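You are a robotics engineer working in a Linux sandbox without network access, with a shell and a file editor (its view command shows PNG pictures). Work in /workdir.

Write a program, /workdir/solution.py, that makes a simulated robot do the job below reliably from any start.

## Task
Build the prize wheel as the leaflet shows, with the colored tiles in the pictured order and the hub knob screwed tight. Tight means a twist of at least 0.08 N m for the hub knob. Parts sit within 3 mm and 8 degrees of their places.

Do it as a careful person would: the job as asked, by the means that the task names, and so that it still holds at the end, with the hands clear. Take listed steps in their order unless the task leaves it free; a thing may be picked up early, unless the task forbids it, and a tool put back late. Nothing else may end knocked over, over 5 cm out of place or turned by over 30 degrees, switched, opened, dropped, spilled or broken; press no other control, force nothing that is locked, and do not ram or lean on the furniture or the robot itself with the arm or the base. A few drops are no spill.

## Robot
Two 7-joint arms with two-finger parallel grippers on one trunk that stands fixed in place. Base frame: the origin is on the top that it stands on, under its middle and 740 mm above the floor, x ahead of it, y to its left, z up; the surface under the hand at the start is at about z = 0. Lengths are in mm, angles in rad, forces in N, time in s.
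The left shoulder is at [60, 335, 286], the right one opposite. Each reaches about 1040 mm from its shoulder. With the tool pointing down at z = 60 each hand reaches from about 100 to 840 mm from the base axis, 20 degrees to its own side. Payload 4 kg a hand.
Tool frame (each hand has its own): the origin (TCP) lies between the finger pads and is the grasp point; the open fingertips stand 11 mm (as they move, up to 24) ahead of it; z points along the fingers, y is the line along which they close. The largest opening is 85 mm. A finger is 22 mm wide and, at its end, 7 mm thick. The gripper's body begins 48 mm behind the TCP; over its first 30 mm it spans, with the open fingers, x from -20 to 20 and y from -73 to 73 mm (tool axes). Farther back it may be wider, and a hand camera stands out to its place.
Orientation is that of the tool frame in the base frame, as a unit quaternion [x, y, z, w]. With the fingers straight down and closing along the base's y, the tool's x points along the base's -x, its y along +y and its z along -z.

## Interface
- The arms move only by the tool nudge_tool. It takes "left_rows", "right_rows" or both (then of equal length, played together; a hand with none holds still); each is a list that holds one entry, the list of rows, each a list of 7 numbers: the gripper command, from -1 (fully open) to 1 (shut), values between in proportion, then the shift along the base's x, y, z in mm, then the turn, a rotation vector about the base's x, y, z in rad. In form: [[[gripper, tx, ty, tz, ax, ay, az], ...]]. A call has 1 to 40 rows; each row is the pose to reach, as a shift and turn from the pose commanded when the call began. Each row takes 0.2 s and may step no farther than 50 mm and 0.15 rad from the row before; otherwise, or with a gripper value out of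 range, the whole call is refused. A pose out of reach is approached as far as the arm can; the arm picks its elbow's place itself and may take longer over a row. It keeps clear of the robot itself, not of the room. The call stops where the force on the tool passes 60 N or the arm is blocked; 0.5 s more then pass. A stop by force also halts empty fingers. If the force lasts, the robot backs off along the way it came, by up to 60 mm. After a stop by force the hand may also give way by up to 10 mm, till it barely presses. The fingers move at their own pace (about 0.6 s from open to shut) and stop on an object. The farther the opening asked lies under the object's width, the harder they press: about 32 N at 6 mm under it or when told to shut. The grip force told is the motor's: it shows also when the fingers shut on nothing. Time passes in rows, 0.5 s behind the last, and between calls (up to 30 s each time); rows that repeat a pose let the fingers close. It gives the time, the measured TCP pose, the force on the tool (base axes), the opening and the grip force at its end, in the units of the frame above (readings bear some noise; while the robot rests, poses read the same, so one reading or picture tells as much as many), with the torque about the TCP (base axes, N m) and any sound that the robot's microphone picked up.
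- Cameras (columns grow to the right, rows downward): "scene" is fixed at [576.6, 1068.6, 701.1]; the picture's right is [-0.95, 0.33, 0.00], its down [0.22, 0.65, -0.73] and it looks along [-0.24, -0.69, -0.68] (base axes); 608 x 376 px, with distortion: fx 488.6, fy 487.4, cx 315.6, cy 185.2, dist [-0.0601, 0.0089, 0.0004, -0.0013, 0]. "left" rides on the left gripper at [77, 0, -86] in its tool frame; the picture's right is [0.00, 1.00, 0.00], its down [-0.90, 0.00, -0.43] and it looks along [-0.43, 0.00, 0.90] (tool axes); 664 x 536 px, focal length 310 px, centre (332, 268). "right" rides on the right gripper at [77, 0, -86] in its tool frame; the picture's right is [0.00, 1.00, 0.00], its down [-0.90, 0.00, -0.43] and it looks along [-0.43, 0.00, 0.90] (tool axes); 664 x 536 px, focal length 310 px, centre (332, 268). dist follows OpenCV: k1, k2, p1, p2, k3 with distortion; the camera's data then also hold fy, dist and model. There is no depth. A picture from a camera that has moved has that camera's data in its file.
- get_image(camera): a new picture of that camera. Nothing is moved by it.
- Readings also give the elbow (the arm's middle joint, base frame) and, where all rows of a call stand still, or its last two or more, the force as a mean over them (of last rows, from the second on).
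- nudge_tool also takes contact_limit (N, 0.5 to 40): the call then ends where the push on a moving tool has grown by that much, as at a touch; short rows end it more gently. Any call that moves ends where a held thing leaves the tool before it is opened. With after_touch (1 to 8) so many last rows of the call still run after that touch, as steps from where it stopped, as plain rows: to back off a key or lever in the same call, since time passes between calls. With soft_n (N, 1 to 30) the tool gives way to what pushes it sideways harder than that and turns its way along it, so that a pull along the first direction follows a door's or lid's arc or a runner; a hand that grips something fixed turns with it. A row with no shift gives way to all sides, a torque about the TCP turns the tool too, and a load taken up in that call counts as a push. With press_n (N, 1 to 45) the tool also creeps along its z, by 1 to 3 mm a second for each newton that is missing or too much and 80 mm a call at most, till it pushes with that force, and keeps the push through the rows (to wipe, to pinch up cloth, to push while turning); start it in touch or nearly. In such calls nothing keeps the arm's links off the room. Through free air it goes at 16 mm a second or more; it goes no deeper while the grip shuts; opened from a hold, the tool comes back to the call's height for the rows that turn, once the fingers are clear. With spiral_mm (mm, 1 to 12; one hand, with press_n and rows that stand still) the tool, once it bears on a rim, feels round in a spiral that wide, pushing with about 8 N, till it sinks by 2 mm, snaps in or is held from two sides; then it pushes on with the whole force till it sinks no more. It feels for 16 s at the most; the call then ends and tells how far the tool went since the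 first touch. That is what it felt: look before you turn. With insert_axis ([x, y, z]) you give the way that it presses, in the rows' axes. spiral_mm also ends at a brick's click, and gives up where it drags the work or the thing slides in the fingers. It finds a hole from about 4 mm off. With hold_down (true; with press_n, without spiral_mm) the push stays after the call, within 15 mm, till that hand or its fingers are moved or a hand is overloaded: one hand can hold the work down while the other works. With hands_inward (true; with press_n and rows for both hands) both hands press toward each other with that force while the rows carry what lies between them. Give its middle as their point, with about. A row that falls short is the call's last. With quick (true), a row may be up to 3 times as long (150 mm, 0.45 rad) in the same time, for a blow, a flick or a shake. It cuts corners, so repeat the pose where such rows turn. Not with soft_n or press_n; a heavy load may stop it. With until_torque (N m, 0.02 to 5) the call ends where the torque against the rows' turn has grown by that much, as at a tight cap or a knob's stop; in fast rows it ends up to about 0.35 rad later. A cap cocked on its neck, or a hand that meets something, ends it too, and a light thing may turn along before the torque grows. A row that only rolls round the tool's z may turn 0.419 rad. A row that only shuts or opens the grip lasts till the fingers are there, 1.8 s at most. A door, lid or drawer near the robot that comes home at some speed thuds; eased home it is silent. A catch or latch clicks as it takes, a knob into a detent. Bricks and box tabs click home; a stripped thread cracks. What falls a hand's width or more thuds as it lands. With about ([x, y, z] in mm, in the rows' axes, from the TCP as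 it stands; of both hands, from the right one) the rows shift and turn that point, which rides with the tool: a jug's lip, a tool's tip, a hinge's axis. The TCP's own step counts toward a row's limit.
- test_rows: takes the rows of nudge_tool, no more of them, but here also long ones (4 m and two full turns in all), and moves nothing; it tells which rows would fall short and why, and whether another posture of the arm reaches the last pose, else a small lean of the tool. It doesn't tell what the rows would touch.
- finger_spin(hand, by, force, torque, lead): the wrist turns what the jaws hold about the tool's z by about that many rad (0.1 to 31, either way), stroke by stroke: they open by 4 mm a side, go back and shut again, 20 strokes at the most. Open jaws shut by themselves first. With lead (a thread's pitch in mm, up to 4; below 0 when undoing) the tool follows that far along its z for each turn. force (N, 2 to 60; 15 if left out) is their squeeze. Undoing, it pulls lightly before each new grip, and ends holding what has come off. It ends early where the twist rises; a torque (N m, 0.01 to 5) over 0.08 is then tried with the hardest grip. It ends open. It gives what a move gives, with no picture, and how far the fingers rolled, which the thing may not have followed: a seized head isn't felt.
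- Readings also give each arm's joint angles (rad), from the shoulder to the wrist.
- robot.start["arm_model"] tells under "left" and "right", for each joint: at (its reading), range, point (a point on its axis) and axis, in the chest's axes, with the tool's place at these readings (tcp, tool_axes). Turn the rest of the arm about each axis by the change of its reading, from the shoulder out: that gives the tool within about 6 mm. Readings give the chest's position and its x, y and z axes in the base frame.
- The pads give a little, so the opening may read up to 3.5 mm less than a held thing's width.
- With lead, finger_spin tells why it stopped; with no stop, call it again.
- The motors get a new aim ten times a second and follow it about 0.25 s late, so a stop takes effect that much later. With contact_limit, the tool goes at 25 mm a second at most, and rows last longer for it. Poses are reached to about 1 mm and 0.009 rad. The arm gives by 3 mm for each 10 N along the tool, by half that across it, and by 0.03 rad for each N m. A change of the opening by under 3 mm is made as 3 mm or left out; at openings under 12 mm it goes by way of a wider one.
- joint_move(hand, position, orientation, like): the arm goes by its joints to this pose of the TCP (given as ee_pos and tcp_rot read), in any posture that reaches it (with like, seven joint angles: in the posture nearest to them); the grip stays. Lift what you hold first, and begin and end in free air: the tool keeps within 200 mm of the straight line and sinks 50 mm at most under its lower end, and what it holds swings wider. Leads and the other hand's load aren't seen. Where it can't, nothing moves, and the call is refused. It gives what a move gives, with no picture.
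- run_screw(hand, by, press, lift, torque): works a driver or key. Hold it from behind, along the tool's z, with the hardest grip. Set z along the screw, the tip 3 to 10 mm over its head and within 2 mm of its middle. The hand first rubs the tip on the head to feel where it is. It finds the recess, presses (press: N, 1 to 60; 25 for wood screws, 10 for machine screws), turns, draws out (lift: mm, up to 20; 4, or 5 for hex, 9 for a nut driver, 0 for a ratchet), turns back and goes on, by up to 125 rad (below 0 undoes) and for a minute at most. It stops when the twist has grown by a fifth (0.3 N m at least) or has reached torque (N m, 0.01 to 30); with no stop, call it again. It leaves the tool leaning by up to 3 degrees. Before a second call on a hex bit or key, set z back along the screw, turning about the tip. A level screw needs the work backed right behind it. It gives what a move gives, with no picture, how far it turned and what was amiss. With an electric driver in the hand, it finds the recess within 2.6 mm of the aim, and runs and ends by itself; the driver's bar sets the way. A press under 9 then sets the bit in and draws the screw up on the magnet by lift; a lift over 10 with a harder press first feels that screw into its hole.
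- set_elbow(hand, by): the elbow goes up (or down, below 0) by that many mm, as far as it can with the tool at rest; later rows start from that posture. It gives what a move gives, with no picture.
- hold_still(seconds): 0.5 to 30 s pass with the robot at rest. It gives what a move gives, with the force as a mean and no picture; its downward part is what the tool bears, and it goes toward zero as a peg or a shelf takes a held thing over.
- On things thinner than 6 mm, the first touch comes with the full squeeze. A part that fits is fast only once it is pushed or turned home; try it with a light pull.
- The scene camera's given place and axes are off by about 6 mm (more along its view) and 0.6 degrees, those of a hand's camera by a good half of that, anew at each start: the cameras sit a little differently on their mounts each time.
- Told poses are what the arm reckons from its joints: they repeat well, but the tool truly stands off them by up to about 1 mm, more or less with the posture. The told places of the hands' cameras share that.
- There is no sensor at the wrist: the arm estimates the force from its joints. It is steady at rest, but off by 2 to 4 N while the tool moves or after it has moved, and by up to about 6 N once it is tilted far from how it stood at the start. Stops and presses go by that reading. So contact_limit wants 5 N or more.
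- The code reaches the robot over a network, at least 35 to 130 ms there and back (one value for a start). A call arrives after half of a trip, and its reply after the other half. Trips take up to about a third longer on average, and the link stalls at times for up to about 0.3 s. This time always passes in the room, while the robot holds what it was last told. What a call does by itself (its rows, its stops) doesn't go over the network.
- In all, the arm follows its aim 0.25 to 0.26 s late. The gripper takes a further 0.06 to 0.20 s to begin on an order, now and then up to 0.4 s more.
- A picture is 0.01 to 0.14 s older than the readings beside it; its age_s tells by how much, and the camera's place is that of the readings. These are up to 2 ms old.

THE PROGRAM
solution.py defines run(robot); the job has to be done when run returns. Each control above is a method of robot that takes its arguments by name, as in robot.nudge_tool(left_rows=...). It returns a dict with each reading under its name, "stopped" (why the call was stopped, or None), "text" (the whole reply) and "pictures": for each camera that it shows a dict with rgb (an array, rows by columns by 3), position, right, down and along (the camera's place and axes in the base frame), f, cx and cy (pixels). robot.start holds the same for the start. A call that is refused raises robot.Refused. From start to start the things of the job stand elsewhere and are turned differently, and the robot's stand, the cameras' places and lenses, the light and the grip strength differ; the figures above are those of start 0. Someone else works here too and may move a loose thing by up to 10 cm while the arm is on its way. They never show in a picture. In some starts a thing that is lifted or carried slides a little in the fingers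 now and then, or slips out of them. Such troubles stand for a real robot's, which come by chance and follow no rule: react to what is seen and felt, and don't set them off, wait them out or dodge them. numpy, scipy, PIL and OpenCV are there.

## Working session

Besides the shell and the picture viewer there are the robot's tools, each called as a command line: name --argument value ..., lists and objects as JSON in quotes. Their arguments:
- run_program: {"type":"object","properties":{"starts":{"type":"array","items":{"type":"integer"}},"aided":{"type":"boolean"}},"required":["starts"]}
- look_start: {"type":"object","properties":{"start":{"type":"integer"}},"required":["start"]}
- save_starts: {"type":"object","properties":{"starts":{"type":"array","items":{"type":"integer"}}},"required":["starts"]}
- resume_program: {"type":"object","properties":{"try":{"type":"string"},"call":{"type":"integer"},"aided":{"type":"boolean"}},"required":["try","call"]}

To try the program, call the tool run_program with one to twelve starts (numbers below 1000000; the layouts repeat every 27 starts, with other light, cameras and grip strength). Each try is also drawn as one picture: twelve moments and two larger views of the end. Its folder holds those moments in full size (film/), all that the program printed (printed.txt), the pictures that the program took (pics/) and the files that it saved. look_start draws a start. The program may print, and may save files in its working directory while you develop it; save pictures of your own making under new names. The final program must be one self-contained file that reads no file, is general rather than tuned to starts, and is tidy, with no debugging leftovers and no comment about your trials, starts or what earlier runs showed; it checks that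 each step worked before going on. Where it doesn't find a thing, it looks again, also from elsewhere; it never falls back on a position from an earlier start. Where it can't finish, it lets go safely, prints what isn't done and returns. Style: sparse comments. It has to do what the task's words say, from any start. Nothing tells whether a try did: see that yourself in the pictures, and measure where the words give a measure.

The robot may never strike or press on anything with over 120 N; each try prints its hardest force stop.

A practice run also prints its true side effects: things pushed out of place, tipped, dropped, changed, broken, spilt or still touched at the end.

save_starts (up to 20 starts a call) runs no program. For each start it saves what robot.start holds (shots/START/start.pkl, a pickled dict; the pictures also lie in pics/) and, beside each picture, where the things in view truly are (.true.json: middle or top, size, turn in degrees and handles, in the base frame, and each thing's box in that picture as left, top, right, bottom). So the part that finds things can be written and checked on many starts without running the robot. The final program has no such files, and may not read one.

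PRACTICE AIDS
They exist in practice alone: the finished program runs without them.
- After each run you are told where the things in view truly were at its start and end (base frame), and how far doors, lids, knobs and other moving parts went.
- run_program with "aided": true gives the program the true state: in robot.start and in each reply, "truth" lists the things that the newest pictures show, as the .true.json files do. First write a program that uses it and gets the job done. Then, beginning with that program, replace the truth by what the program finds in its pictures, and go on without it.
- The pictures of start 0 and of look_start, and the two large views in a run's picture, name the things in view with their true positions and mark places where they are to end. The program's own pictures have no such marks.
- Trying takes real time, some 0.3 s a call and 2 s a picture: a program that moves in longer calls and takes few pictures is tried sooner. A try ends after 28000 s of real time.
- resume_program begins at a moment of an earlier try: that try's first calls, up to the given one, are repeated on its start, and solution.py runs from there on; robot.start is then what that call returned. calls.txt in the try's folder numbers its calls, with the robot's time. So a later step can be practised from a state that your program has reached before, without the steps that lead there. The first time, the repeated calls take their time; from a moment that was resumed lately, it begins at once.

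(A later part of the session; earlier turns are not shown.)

run_program --starts '[134,136,144,145,154,158,160,153]'

```text
start 134: the program ran to its end; ended at 1224 s after 839 calls; force stops 0; side effects: none; picture: runs/048_start134/film.png
truly, at the start (base frame, mm): prize wheel foot middle [390.0, 310.0, 36.0], turned -142.0 degrees; ball bearing middle [445.0, 678.0, 12.0], turned -135.0 degrees; wooden wheel middle [573.0, 489.0, 16.0], turned -128.0 degrees; prize tile middle [305.0, 127.0, 7.0], turned -113.0 degrees; brass peg middle [470.0, 647.0, 27.0], turned -135.0 degrees; prize tile middle [148.0, 275.0, 7.0], turned -150.0 degrees; brass peg middle [442.0, 619.0, 27.0], turned -135.0 degrees; prize tile middle [116.0, 107.0, 7.0], turned -129.0 degrees; brass peg middle [414.0, 590.0, 27.0], turned -135.0 degrees; prize tile middle [187.0, 67.0, 7.0], turned -149.0 degrees; brass peg middle [385.0, 562.0, 27.0], turned -135.0 degrees; prize tile middle [233.0, 200.0, 7.0], turned -143.0 degrees; brass peg middle [357.0, 534.0, 27.0], turned -135.0 degrees; prize tile middle [65.0, 187.0, 7.0], turned -122.0 degrees; brass peg middle [329.0, 506.0, 27.0], turned -135.0 degrees; nylon washer middle [391.0, 627.0, 17.0], turned -135.0 degrees
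truly, at the end (base frame, mm): prize wheel foot middle [390.0, 311.0, 36.0], turned -142.0 degrees; wooden wheel middle [417.0, 332.0, 41.0], turned -142.0 degrees; prize tile middle [395.0, 277.0, 37.0], turned -22.0 degrees; brass peg middle [331.0, 366.0, 49.0], turned -172.0 degrees; prize tile middle [454.0, 285.0, 37.0], turned 37.0 degrees; brass peg middle [404.0, 423.0, 49.0], turned -171.0 degrees; prize tile middle [475.0, 340.0, 36.0], turned 98.0 degrees; brass peg middle [490.0, 389.0, 49.0], turned -171.0 degrees; prize tile middle [439.0, 386.0, 36.0], turned 158.0 degrees; prize tile middle [381.0, 378.0, 37.0], turned -142.0 degrees; brass peg middle [430.0, 240.0, 49.0], turned 157.0 degrees; prize tile middle [359.0, 323.0, 37.0], turned -82.0 degrees; brass peg middle [344.0, 275.0, 49.0], turned -173.0 degrees; nylon washer middle [417.0, 332.0, 59.0], turned -169.0 degrees; pointer post middle [318.0, 254.0, 46.0], turned 128.0 degrees; red pointer middle [332.0, 264.0, 79.0], turned -142.0 degrees
The prize wheel is built.

start 136: the program ran to its end; ended at 982 s after 655 calls; force stops 0; side effects: none; picture: runs/048_start136/film.png
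truly, at the start (base frame, mm): prize wheel foot middle [381.0, -292.0, 36.0], turned 135.0 degrees; ball bearing middle [739.0, -374.0, 12.0], turned 141.0 degrees; wooden wheel middle [595.0, -482.0, 16.0], turned 139.0 degrees; prize tile middle [206.0, -227.0, 7.0], turned 141.0 degrees; brass peg middle [718.0, -400.0, 27.0], turned 135.0 degrees; prize tile middle [361.0, -46.0, 7.0], turned 144.0 degrees; brass peg middle [689.0, -371.0, 27.0], turned 135.0 degrees; brass peg middle [661.0, -343.0, 27.0], turned 135.0 degrees; prize tile middle [130.0, -130.0, 7.0], turned 120.0 degrees; brass peg middle [633.0, -315.0, 27.0], turned 135.0 degrees; prize tile middle [307.0, -118.0, 7.0], turned 170.0 degrees; brass peg middle [605.0, -286.0, 27.0], turned 135.0 degrees; prize tile middle [286.0, 37.0, 7.0], turned 122.0 degrees; brass peg middle [576.0, -258.0, 27.0], turned 135.0 degrees; nylon washer middle [698.0, -320.0, 17.0], turned 135.0 degrees; pointer post middle [511.0, -161.0, 44.0], turned 135.0 degrees
truly, at the end (base frame, mm): prize wheel foot middle [381.0, -293.0, 36.0], turned 135.0 degrees; ball bearing middle [406.0, -317.0, 22.0], turned 139.0 degrees; wooden wheel middle [405.0, -317.0, 41.0], turned 136.0 degrees; prize tile middle [348.0, -304.0, 37.0], turned -103.0 degrees; brass peg middle [427.0, -227.0, 49.0], turned 168.0 degrees; prize tile middle [365.0, -360.0, 37.0], turned -44.0 degrees; brass peg middle [494.0, -291.0, 49.0], turned 137.0 degrees; prize tile middle [422.0, -374.0, 37.0], turned 16.0 degrees; brass peg middle [473.0, -381.0, 49.0], turned 135.0 degrees; prize tile middle [463.0, -331.0, 37.0], turned 75.0 degrees; brass peg middle [384.0, -407.0, 49.0], turned 105.0 degrees; prize tile middle [446.0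, -275.0, 37.0], turned 137.0 degrees; brass peg middle [317.0, -344.0, 49.0], turned 135.0 degrees; prize tile middle [389.0, -261.0, 37.0], turned -163.0 degrees; brass peg middle [338.0, -254.0, 49.0], turned 137.0 degrees; nylon washer middle [405.0, -317.0, 59.0], turned 129.0 degrees
The prize wheel is built.

start 144: the program ran to its end; ended at 906 s after 605 calls; force stops 0; side effects: none; picture: runs/048_start144/film.png
truly, at the start (base frame, mm): prize wheel foot middle [394.0, -295.0, 36.0], turned 151.0 degrees; ball bearing middle [733.0, -355.0, 19.0], turned 135.0 degrees; wooden wheel middle [564.0, -483.0, 16.0], turned 135.0 degrees; prize tile middle [199.0, -217.0, 7.0], turned 137.0 degrees; brass peg middle [718.0, -399.0, 27.0], turned 135.0 degrees; prize tile middle [339.0, -78.0, 7.0], turned 136.0 degrees; brass peg middle [690.0, -371.0, 27.0], turned 135.0 degrees; prize tile middle [217.0, -65.0, 7.0], turned 134.0 degrees; brass peg middle [661.0, -343.0, 27.0], turned 135.0 degrees; prize tile middle [90.0, -121.0, 7.0], turned 170.0 degrees; brass peg middle [633.0, -314.0, 27.0], turned 135.0 degrees; prize tile middle [288.0, -136.0, 7.0], turned 138.0 degrees; brass peg middle [605.0, -286.0, 27.0], turned 135.0 degrees; prize tile middle [296.0, 53.0, 7.0], turned 103.0 degrees; brass peg middle [576.0, -258.0, 27.0], turned 135.0 degrees; nylon washer middle [698.0, -320.0, 17.0], turned 135.0 degrees
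truly, at the end (base frame, mm): prize wheel foot middle [394.0, -295.0, 36.0], turned 151.0 degrees; ball bearing middle [425.0, -312.0, 22.0], turned 121.0 degrees; wooden wheel middle [424.0, -312.0, 41.0], turned 151.0 degrees; prize tile middle [365.0, -313.0, 37.0], turned -88.0 degrees; brass peg middle [423.0, -219.0, 49.0], turned 170.0 degrees; prize tile middle [396.0, -363.0, 37.0], turned -29.0 degrees; brass peg middle [504.0, -265.0, 49.0], turned 151.0 degrees; prize tile middle [454.0, -363.0, 37.0], turned 31.0 degrees; brass peg middle [505.0, -357.0, 49.0], turned 119.0 degrees; prize tile middle [483.0, -311.0, 37.0], turned 91.0 degrees; brass peg middle [425.0, -404.0, 49.0], turned 119.0 degrees; prize tile middle [453.0, -260.0, 37.0], turned 151.0 degrees; brass peg middle [345.0, -359.0, 49.0], turned 120.0 degrees; prize tile middle [394.0, -261.0, 37.0], turned -149.0 degrees; brass peg middle [343.0, -267.0, 49.0], turned 151.0 degrees; nylon washer middle [424.0, -312.0, 59.0], turned 143.0 degrees
The prize wheel is built.

start 145: the program ran to its end; ended at 994 s after 648 calls; force stops 0; side effects: none; picture: runs/048_start145/film.png
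truly, at the start (base frame, mm): prize wheel foot middle [383.0, -290.0, 36.0], turned 136.0 degrees; ball bearing middle [740.0, -374.0, 12.0], turned 123.0 degrees; wooden wheel middle [537.0, -469.0, 16.0], turned 140.0 degrees; prize tile middle [165.0, -267.0, 7.0], turned 153.0 degrees; brass peg middle [718.0, -399.0, 27.0], turned 135.0 degrees; prize tile middle [338.0, -86.0, 7.0], turned 136.0 degrees; brass peg middle [690.0, -371.0, 27.0], turned 135.0 degrees; prize tile middle [198.0, -62.0, 7.0], turned 127.0 degrees; brass peg middle [661.0, -343.0, 27.0], turned 135.0 degrees; prize tile middle [99.0, -117.0, 7.0], turned 132.0 degrees; brass peg middle [633.0, -314.0, 27.0], turned 135.0 degrees; prize tile middle [271.0, -143.0, 7.0], turned 154.0 degrees; brass peg middle [605.0, -286.0, 27.0], turned 135.0 degrees; prize tile middle [284.0, 26.0, 7.0], turned 109.0 degrees; brass peg middle [576.0, -258.0, 27.0], turned 135.0 degrees; nylon washer middle [698.0, -320.0, 17.0], turned 135.0 degrees
truly, at the end (base frame, mm): prize wheel foot middle [384.0, -290.0, 36.0], turned 136.0 degrees; wooden wheel middle [409.0, -314.0, 41.0], turned 139.0 degrees; prize tile middle [351.0, -303.0, 37.0], turned -101.0 degrees; brass peg middle [426.0, -223.0, 49.0], turned 170.0 degrees; prize tile middle [370.0, -358.0, 37.0], turned -41.0 degrees; brass peg middle [496.0, -283.0, 49.0], turned 140.0 degrees; prize tile middle [428.0, -370.0, 37.0], turned 18.0 degrees; brass peg middle [479.0, -374.0, 49.0], turned 137.0 degrees; prize tile middle [466.0, -325.0, 37.0], turned 79.0 degrees; brass peg middle [391.0, -405.0, 49.0], turned 108.0 degrees; prize tile middle [447.0, -270.0, 37.0], turned 139.0 degrees; brass peg middle [321.0, -344.0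, 49.0], turned 138.0 degrees; prize tile middle [389.0, -258.0, 37.0], turned -161.0 degrees; brass peg middle [339.0, -253.0, 49.0], turned 140.0 degrees; nylon washer middle [409.0, -314.0, 59.0], turned 140.0 degrees; pointer post middle [317.0, -227.0, 46.0], turned 136.0 degrees
The prize wheel is built.

start 154: the program ran to its end; ended at 1475 s after 1090 calls; force stops 0; side effects: none; picture: runs/048_start154/film.png
truly, at the start (base frame, mm): prize wheel foot middle [371.0, -315.0, 36.0], turned 138.0 degrees; ball bearing middle [733.0, -356.0, 19.0], turned 135.0 degrees; wooden wheel middle [591.0, -505.0, 16.0], turned 129.0 degrees; prize tile middle [168.0, -246.0, 7.0], turned 132.0 degrees; brass peg middle [718.0, -400.0, 27.0], turned 135.0 degrees; prize tile middle [338.0, -67.0, 7.0], turned 133.0 degrees; brass peg middle [689.0, -371.0, 27.0], turned 135.0 degrees; prize tile middle [181.0, -64.0, 7.0], turned 131.0 degrees; brass peg middle [661.0, -343.0, 27.0], turned 135.0 degrees; prize tile middle [101.0, -114.0, 7.0], turned 148.0 degrees; brass peg middle [633.0, -315.0, 27.0], turned 135.0 degrees; prize tile middle [267.0, -128.0, 7.0], turned 123.0 degrees; brass peg middle [605.0, -286.0, 27.0], turned 135.0 degrees; prize tile middle [346.0, 77.0, 7.0], turned 113.0 degrees; brass peg middle [576.0, -258.0, 27.0], turned 135.0 degrees; nylon washer middle [698.0, -320.0, 17.0], turned 135.0 degrees
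truly, at the end (base frame, mm): prize wheel foot middle [376.0, -323.0, 36.0], turned 142.0 degrees; ball bearing middle [404.0, -345.0, 22.0], turned 139.0 degrees; wooden wheel middle [403.0, -345.0, 41.0], turned 172.0 degrees; prize tile middle [348.0, -368.0, 37.0], turned -67.0 degrees; brass peg middle [368.0, -259.0, 49.0], turned -180.0 degrees; prize tile middle [396.0, -404.0, 37.0], turned -7.0 degrees; brass peg middle [460.0, -271.0, 49.0], turned 165.0 degrees; prize tile middle [452.0, -381.0, 37.0], turned 53.0 degrees; brass peg middle [495.0, -357.0, 49.0], turned 165.0 degrees; prize tile middle [458.0, -321.0, 37.0], turned 112.0 degrees; brass peg middle [439.0, -430.0, 49.0], turned 150.0 degrees; prize tile middle [410.0, -285.0, 37.0], turned 172.0 degrees; brass peg middle [347.0, -418.0, 49.0], turned 135.0 degrees; prize tile middle [356.0, -309.0, 37.0], turned -128.0 degrees; brass peg middle [312.0, -332.0, 49.0], turned -180.0 degrees; nylon washer middle [403.0, -345.0, 59.0], turned 175.0 degrees
Stopped: the pointer is not to be seen.
Not in place: pointer.

start 158: the program ran to its end; ended at 1039 s after 721 calls; force stops 0; side effects: none; picture: runs/048_start158/film.png
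truly, at the start (base frame, mm): prize wheel foot middle [396.0, -302.0, 36.0], turned 138.0 degrees; ball bearing middle [733.0, -355.0, 19.0], turned 135.0 degrees; wooden wheel middle [582.0, -496.0, 16.0], turned 140.0 degrees; prize tile middle [204.0, -228.0, 7.0], turned 137.0 degrees; brass peg middle [718.0, -399.0, 27.0], turned 135.0 degrees; prize tile middle [369.0, -40.0, 7.0], turned 135.0 degrees; brass peg middle [690.0, -371.0, 27.0], turned 135.0 degrees; prize tile middle [177.0, -42.0, 7.0], turned 132.0 degrees; prize tile middle [114.0, -94.0, 7.0], turned 149.0 degrees; brass peg middle [633.0, -314.0, 27.0], turned 135.0 degrees; prize tile middle [231.0, -138.0, 7.0], turned 108.0 degrees; brass peg middle [605.0, -286.0, 27.0], turned 135.0 degrees; prize tile middle [263.0, 4.0, 7.0], turned 173.0 degrees; brass peg middle [576.0, -258.0, 27.0], turned 135.0 degrees; nylon washer middle [698.0, -320.0, 17.0], turned 135.0 degrees; pointer post middle [511.0, -160.0, 44.0], turned 135.0 degrees
truly, at the end (base frame, mm): prize wheel foot middle [397.0, -303.0, 36.0], turned 138.0 degrees; wooden wheel middle [422.0, -327.0, 41.0], turned 139.0 degrees; prize tile middle [364.0, -316.0, 37.0], turned -101.0 degrees; prize tile middle [383.0, -371.0, 37.0], turned -42.0 degrees; brass peg middle [510.0, -296.0, 49.0], turned 113.0 degrees; prize tile middle [441.0, -382.0, 37.0], turned 19.0 degrees; brass peg middle [492.0, -387.0, 49.0], turned 108.0 degrees; prize tile middle [480.0, -338.0, 37.0], turned 79.0 degrees; brass peg middle [405.0, -417.0, 49.0], turned 108.0 degrees; prize tile middle [461.0, -282.0, 37.0], turned 140.0 degrees; brass peg middle [335.0, -357.0, 49.0], turned 139.0 degrees; prize tile middle [403.0, -270.0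, 37.0], turned -161.0 degrees; brass peg middle [353.0, -266.0, 49.0], turned 140.0 degrees; nylon washer middle [423.0, -326.0, 59.0], turned 147.0 degrees; pointer post middle [329.0, -242.0, 46.0], turned 138.0 degrees; red pointer middle [341.0, -254.0, 79.0], turned 137.0 degrees
The prize wheel is built.

start 160: the program ran to its end; ended at 1210 s after 805 calls; force stops 0; side effects: none; picture: runs/048_start160/film.png
truly, at the start (base frame, mm): prize wheel foot middle [388.0, 304.0, 36.0], turned -155.0 degrees; ball bearing middle [426.0, 664.0, 19.0], turned -129.0 degrees; wooden wheel middle [576.0, 493.0, 16.0], turned -134.0 degrees; prize tile middle [277.0, 133.0, 7.0], turned -134.0 degrees; brass peg middle [470.0, 647.0, 27.0], turned -135.0 degrees; prize tile middle [159.0, 265.0, 7.0], turned -141.0 degrees; brass peg middle [442.0, 619.0, 27.0], turned -135.0 degrees; prize tile middle [132.0, 124.0, 7.0], turned -136.0 degrees; brass peg middle [414.0, 590.0, 27.0], turned -135.0 degrees; prize tile middle [257.0, -7.0, 7.0], turned -109.0 degrees; brass peg middle [385.0, 562.0, 27.0], turned -135.0 degrees; prize tile middle [198.0, 198.0, 7.0], turned -141.0 degrees; brass peg middle [357.0, 534.0, 27.0], turned -135.0 degrees; prize tile middle [30.0, 194.0, 7.0], turned -118.0 degrees; brass peg middle [329.0, 506.0, 27.0], turned -135.0 degrees; nylon washer middle [391.0, 627.0, 17.0], turned -135.0 degrees
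truly, at the end (base frame, mm): prize wheel foot middle [388.0, 304.0, 36.0], turned -155.0 degrees; wooden wheel middle [420.0, 318.0, 41.0], turned -155.0 degrees; prize tile middle [386.0, 270.0, 37.0], turned -36.0 degrees; brass peg middle [344.0, 372.0, 49.0], turned -155.0 degrees; prize tile middle [444.0, 264.0, 37.0], turned 24.0 degrees; brass peg middle [428.0, 411.0, 49.0], turned -154.0 degrees; prize tile middle [478.0, 313.0, 36.0], turned 85.0 degrees; brass peg middle [504.0, 357.0, 49.0], turned 175.0 degrees; prize tile middle [454.0, 366.0, 36.0], turned 145.0 degrees; brass peg middle [495.0, 265.0, 49.0], turned 174.0 degrees; prize tile middle [395.0, 372.0, 37.0], turned -156.0 degrees; brass peg middle [411.0, 226.0, 49.0], turned 173.0 degrees; prize tile middle [361.0, 324.0, 37.0], turned -96.0 degrees; brass peg middle [336.0, 280.0, 49.0], turned 173.0 degrees; nylon washer middle [420.0, 318.0, 59.0], turned 175.0 degrees; pointer post middle [305.0, 265.0, 46.0], turned -155.0 degrees
The prize wheel is built.

start 153: the program ran to its end; ended at 1045 s after 611 calls; force stops 0; side effects: none; picture: runs/048_start153/film.png
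truly, at the start (base frame, mm): prize wheel foot middle [376.0, 334.0, 36.0], turned -135.0 degrees; ball bearing middle [434.0, 675.0, 15.0], turned -138.0 degrees; wooden wheel middle [602.0, 504.0, 16.0], turned -132.0 degrees; prize tile middle [290.0, 150.0, 7.0], turned -150.0 degrees; brass peg middle [470.0, 647.0, 27.0], turned -135.0 degrees; prize tile middle [141.0, 269.0, 7.0], turned -138.0 degrees; brass peg middle [442.0, 619.0, 27.0], turned -135.0 degrees; prize tile middle [149.0, 127.0, 7.0], turned -128.0 degrees; brass peg middle [414.0, 590.0, 27.0], turned -135.0 degrees; prize tile middle [209.0, 73.0, 7.0], turned -134.0 degrees; brass peg middle [385.0, 562.0, 27.0], turned -135.0 degrees; prize tile middle [221.0, 239.0, 7.0], turned -136.0 degrees; brass peg middle [357.0, 534.0, 27.0], turned -135.0 degrees; prize tile middle [85.0, 166.0, 7.0], turned -132.0 degrees; brass peg middle [329.0, 506.0, 27.0], turned -135.0 degrees; nylon washer middle [391.0, 627.0, 17.0], turned -135.0 degrees
truly, at the end (base frame, mm): prize wheel foot middle [376.0, 334.0, 36.0], turned -135.0 degrees; wooden wheel middle [401.0, 359.0, 41.0], turned -134.0 degrees; prize tile middle [386.0, 301.0, 37.0], turned -14.0 degrees; brass peg middle [311.0, 382.0, 49.0], turned -164.0 degrees; prize tile middle [443.0, 318.0, 37.0], turned 45.0 degrees; brass peg middle [376.0, 448.0, 49.0], turned -134.0 degrees; prize tile middle [457.0, 375.0, 37.0], turned 105.0 degrees; brass peg middle [465.0, 425.0, 49.0], turned -164.0 degrees; prize tile middle [415.0, 416.0, 37.0], turned 166.0 degrees; brass peg middle [491.0, 336.0, 49.0], turned -165.0 degrees; prize tile middle [359.0, 400.0, 37.0], turned -133.0 degrees; brass peg middle [426.0, 270.0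, 49.0], turned -165.0 degrees; prize tile middle [344.0, 343.0, 37.0], turned -75.0 degrees; brass peg middle [336.0, 293.0, 49.0], turned -165.0 degrees; nylon washer middle [401.0, 359.0, 59.0], turned -157.0 degrees; pointer post middle [312.0, 269.0, 46.0], turned 135.0 degrees
The prize wheel is built.
```

```bash
cd /workdir; sed -n '/CHECKPOINT.*post/,$p' runs/048_start154/log.txt | grep -v "unreachable\|out of reach" | cut -c1-140 | head -48
```

```text
[907 v178] CHECKPOINT 566 post
[907 v178] plan post 1.02 [ 0.    0.   32.29] yaw 180.0 tilt 180.0 14
[909 v179] confirm post [ 510.15 -160.68   43.71] yaw 134.7 tilt 0.1 sup 0.89/190 0.90
[910 v180] confirm post [ 510.33 -160.76   44.21] yaw 134.8 tilt 0.3 sup 0.90/376 0.91
[914 v181] taken post [ 510.13 -160.87   44.23] yaw 134.8 tilt 0.4 sup 0.76/118 [ 0.13  0.1  -0.1 ]
[919 v182] held post 0.83 0.92 [-0.24 -0.05 -0.44] [ 0.18 -0.8  -0.24] [ 0.21 -0.11 -0.  ]
[919 v182] confirm foot [ 396.2  -336.91   -0.91] yaw 137.9 tilt 0.0 sup 0.97/61 0.96
[921 v183] held post 0.79 0.88 [-0.23 -0.06 -0.46] [ 0.15 -0.87 -0.21] [ 0.22 -0.07 -0.  ]
[921 v183] confirm foot [ 396.19 -336.56   -0.95] yaw 138.0 tilt 0.0 sup 0.95/55 0.95
[925 v183] touch post [ 0.77 -0.72  0.46] [-1.2, -0.9, 2.1]
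[927 v183] press post 10 [ 0.77 -0.62  0.46] [-2.2, -0.9, 8.1]
[927 v184] held post 0.90 0.92 [-0.27  0.02 -0.5 ] [-0.05 -0.9   0.31] [-0.04 -0.04  0.  ]
[927 v184] in post True [-0.51  0.19  0.71] yaw -0.1 tilt 0.0
[933 v186] confirm foot [ 396.01 -337.39   -0.54] yaw 137.9 tilt 0.1 sup 0.98/93 1.00
[933 v186] inspect post 0.93 0.82 [-0.24  0.29  0.21] 0.41
[933 v186] CHECKPOINT 590 pointer
[933 v186] plan pointer 0.12 [ 0.    0.   19.98] yaw 180.0 tilt 180.0 24
[935 v187] confirm pointer [ 456.7  -107.74   21.9 ] yaw 135.2 tilt 0.1 sup 0.97/239 0.95
[937 v188] confirm pointer [ 456.58 -107.58   22.11] yaw 135.4 tilt 0.3 sup 0.89/491 0.90
[941 v189] taken pointer [ 456.76 -107.41   22.08] yaw 135.6 tilt 0.2 sup 0.64/169 [-0.18  0.01 -0.17]
[944 v189]     right nudge_tool {} F [-0.4, 0.8, 1.0] gap 0.00 ['stopped in row 5 (right hand): the held thing left the tool; the commanded 
[944 v189] TROUBLE the pointer slipped out
[948 v191] recognise pointer False [ 432.6 -142.5    6. ] yaw 0.0 tilt 0.0
[954 v193] recognise pointer False [ 432.6 -142.5    6. ] yaw 0.0 tilt 0.0
[958 v195] recognise pointer True [ 456.02 -124.02   18.22] yaw 121.3 tilt 0.0
[958 v195] plan pointer 2.09 [ 0.    0.   23.48] yaw -0.0 tilt 180.0 24
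[962 v196] confirm pointer [ 455.4  -124.21   18.37] yaw 123.0 tilt 0.0 sup 0.42/203 0.43
[964 v197] confirm pointer [ 455.41 -123.92   18.34] yaw 122.9 tilt 0.0 sup 0.34/397 0.28
[964 v197] TROUBLE the pointer is not where it was
[969 v199] recognise pointer False [ 455.4  -124.21   18.37] yaw 123.0 tilt 0.0
[974 v201] recognise pointer False [ 455.4  -124.21   18.37] yaw 123.0 tilt 0.0
[990 v203] recognise pointer False [ 455.4  -124.21   18.37] yaw 123.0 tilt 0.0
[1003 v206] recognise pointer True [ 457.57 -124.65   28.47] yaw 123.4 tilt 21.6
[1003 v206] plan pointer 1.70 [ 0.    0.   21.98] yaw 180.0 tilt 180.0 24
[1007 v207] confirm pointer [ 459.28 -124.19   28.46] yaw 123.8 tilt 21.5 sup 0.28/229 0.28
[1007 v207] TROUBLE the pointer is not where it was
[1012 v209] recognise pointer False [ 457.57 -124.65   28.47] yaw 123.4 tilt 21.6
[1018 v211] recognise pointer False [ 457.57 -124.65   28.47] yaw 123.4 tilt 21.6
[1024 v213] recognise pointer False [ 457.57 -124.65   28.47] yaw 123.4 tilt 21.6
[1032 v216] recognise pointer False [ 457.57 -124.65   28.47] yaw 123.4 tilt 21.6
[1037 v218] recognise pointer False [ 457.57 -124.65   28.47] yaw 123.4 tilt 21.6
[1100 v237] recognise pointer False [ 457.57 -124.65   28.47] yaw 123.4 tilt 21.6
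[1100 v237] TROUBLE the pointer is not to be seen
[1104 v239] confirm wheel [ 396.05 -337.44   24.77] yaw 140.7 tilt 0.1 sup 0.74/967 0.84
[1104 v239] plan wheel 8.70 [ 0.    0.   46.23] yaw 120.0 tilt 180.0 34
[1111 v240] confirm wheel [ 396.4  -337.13   24.73] yaw 140.8 tilt 0.1 sup 0.85/458 0.85
[1112 v241] confirm wheel [ 396.21 -337.25   24.81] yaw 140.8 tilt 0.2 sup 0.85/921 0.86
[1116 v242] taken wheel [ 395.95 -337.01   24.81] yaw 140.5 tilt 0.0 sup 0.55/273 [-0.02  0.04 -0.37]
```

View /workdir/runs/048_start154/film.png

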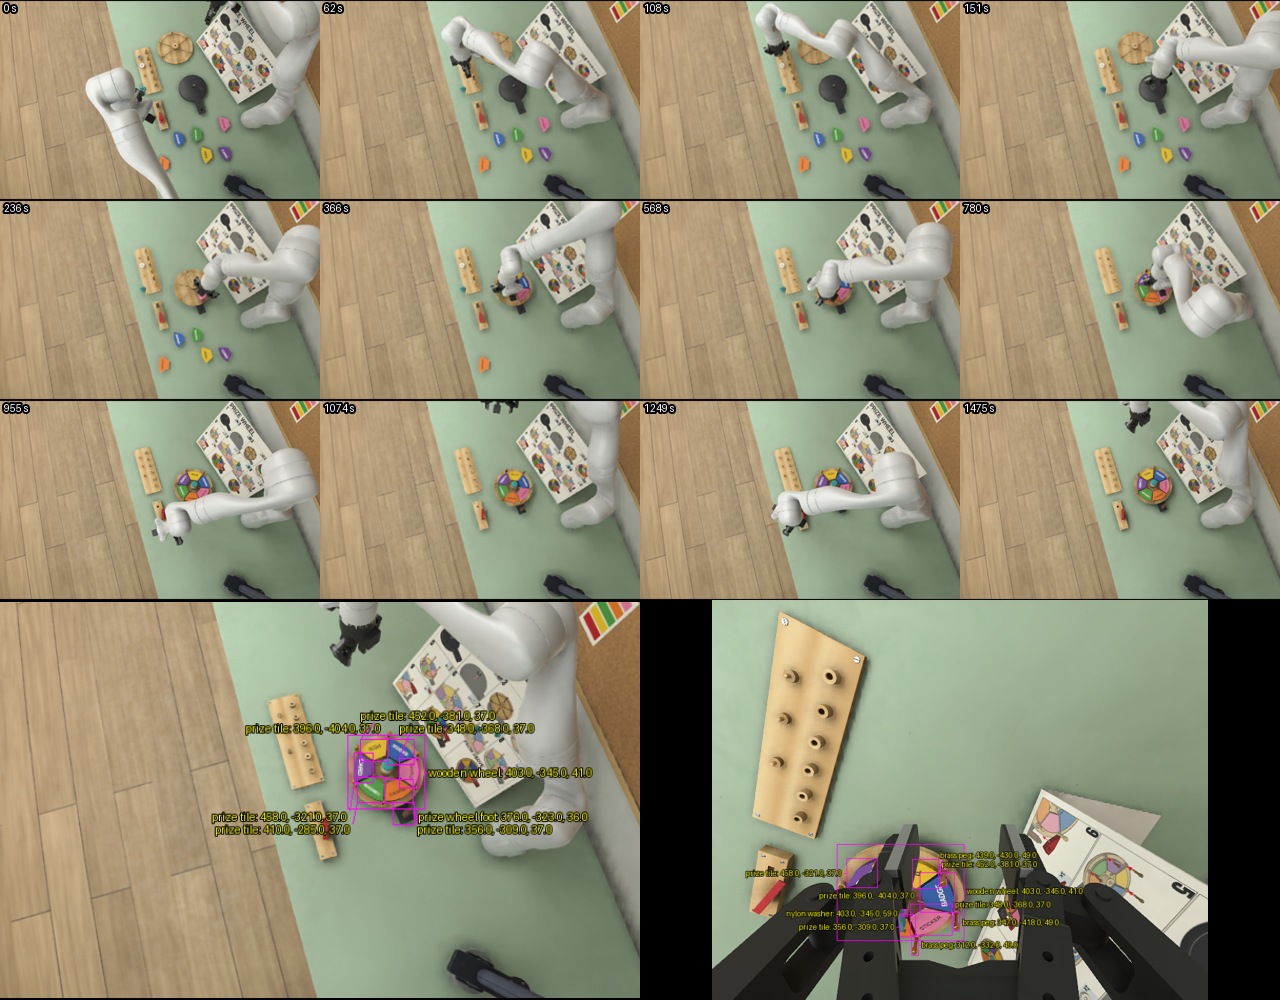

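```bash
cd /workdir && wc -l dev/*.py && cat mk.sh dbg.py && cat dev/a_head.py dev/b_shape.py dev/c_parts.py
```

```text
   113 dev/a_head.py
   138 dev/b_shape.py
    46 dev/base.py
   112 dev/c_parts.py
   234 dev/d_view.py
   110 dev/dbg.py
    39 dev/drop.py
    33 dev/e1.py
   212 dev/e_arm.py
   175 dev/f_find.py
   827 dev/g_job.py
    65 dev/kin.py
    64 dev/x1.py
    16 dev/x2.py
     9 dev/x3.py
    29 dev/x4.py
     9 dev/y1.py
     3 dev/y2.py
    21 dev/y3.py
     2 dev/z1.py
     9 dev/z2.py
  2266 total
#!/bin/bash
cd /workdir/dev; cat a_head.py b_shape.py c_parts.py d_view.py e_arm.py f_find.py g_job.py "$@" > ../solution.py; python3 -m py_compile ../solution.pycat: dbg.py: No such file or directory
```

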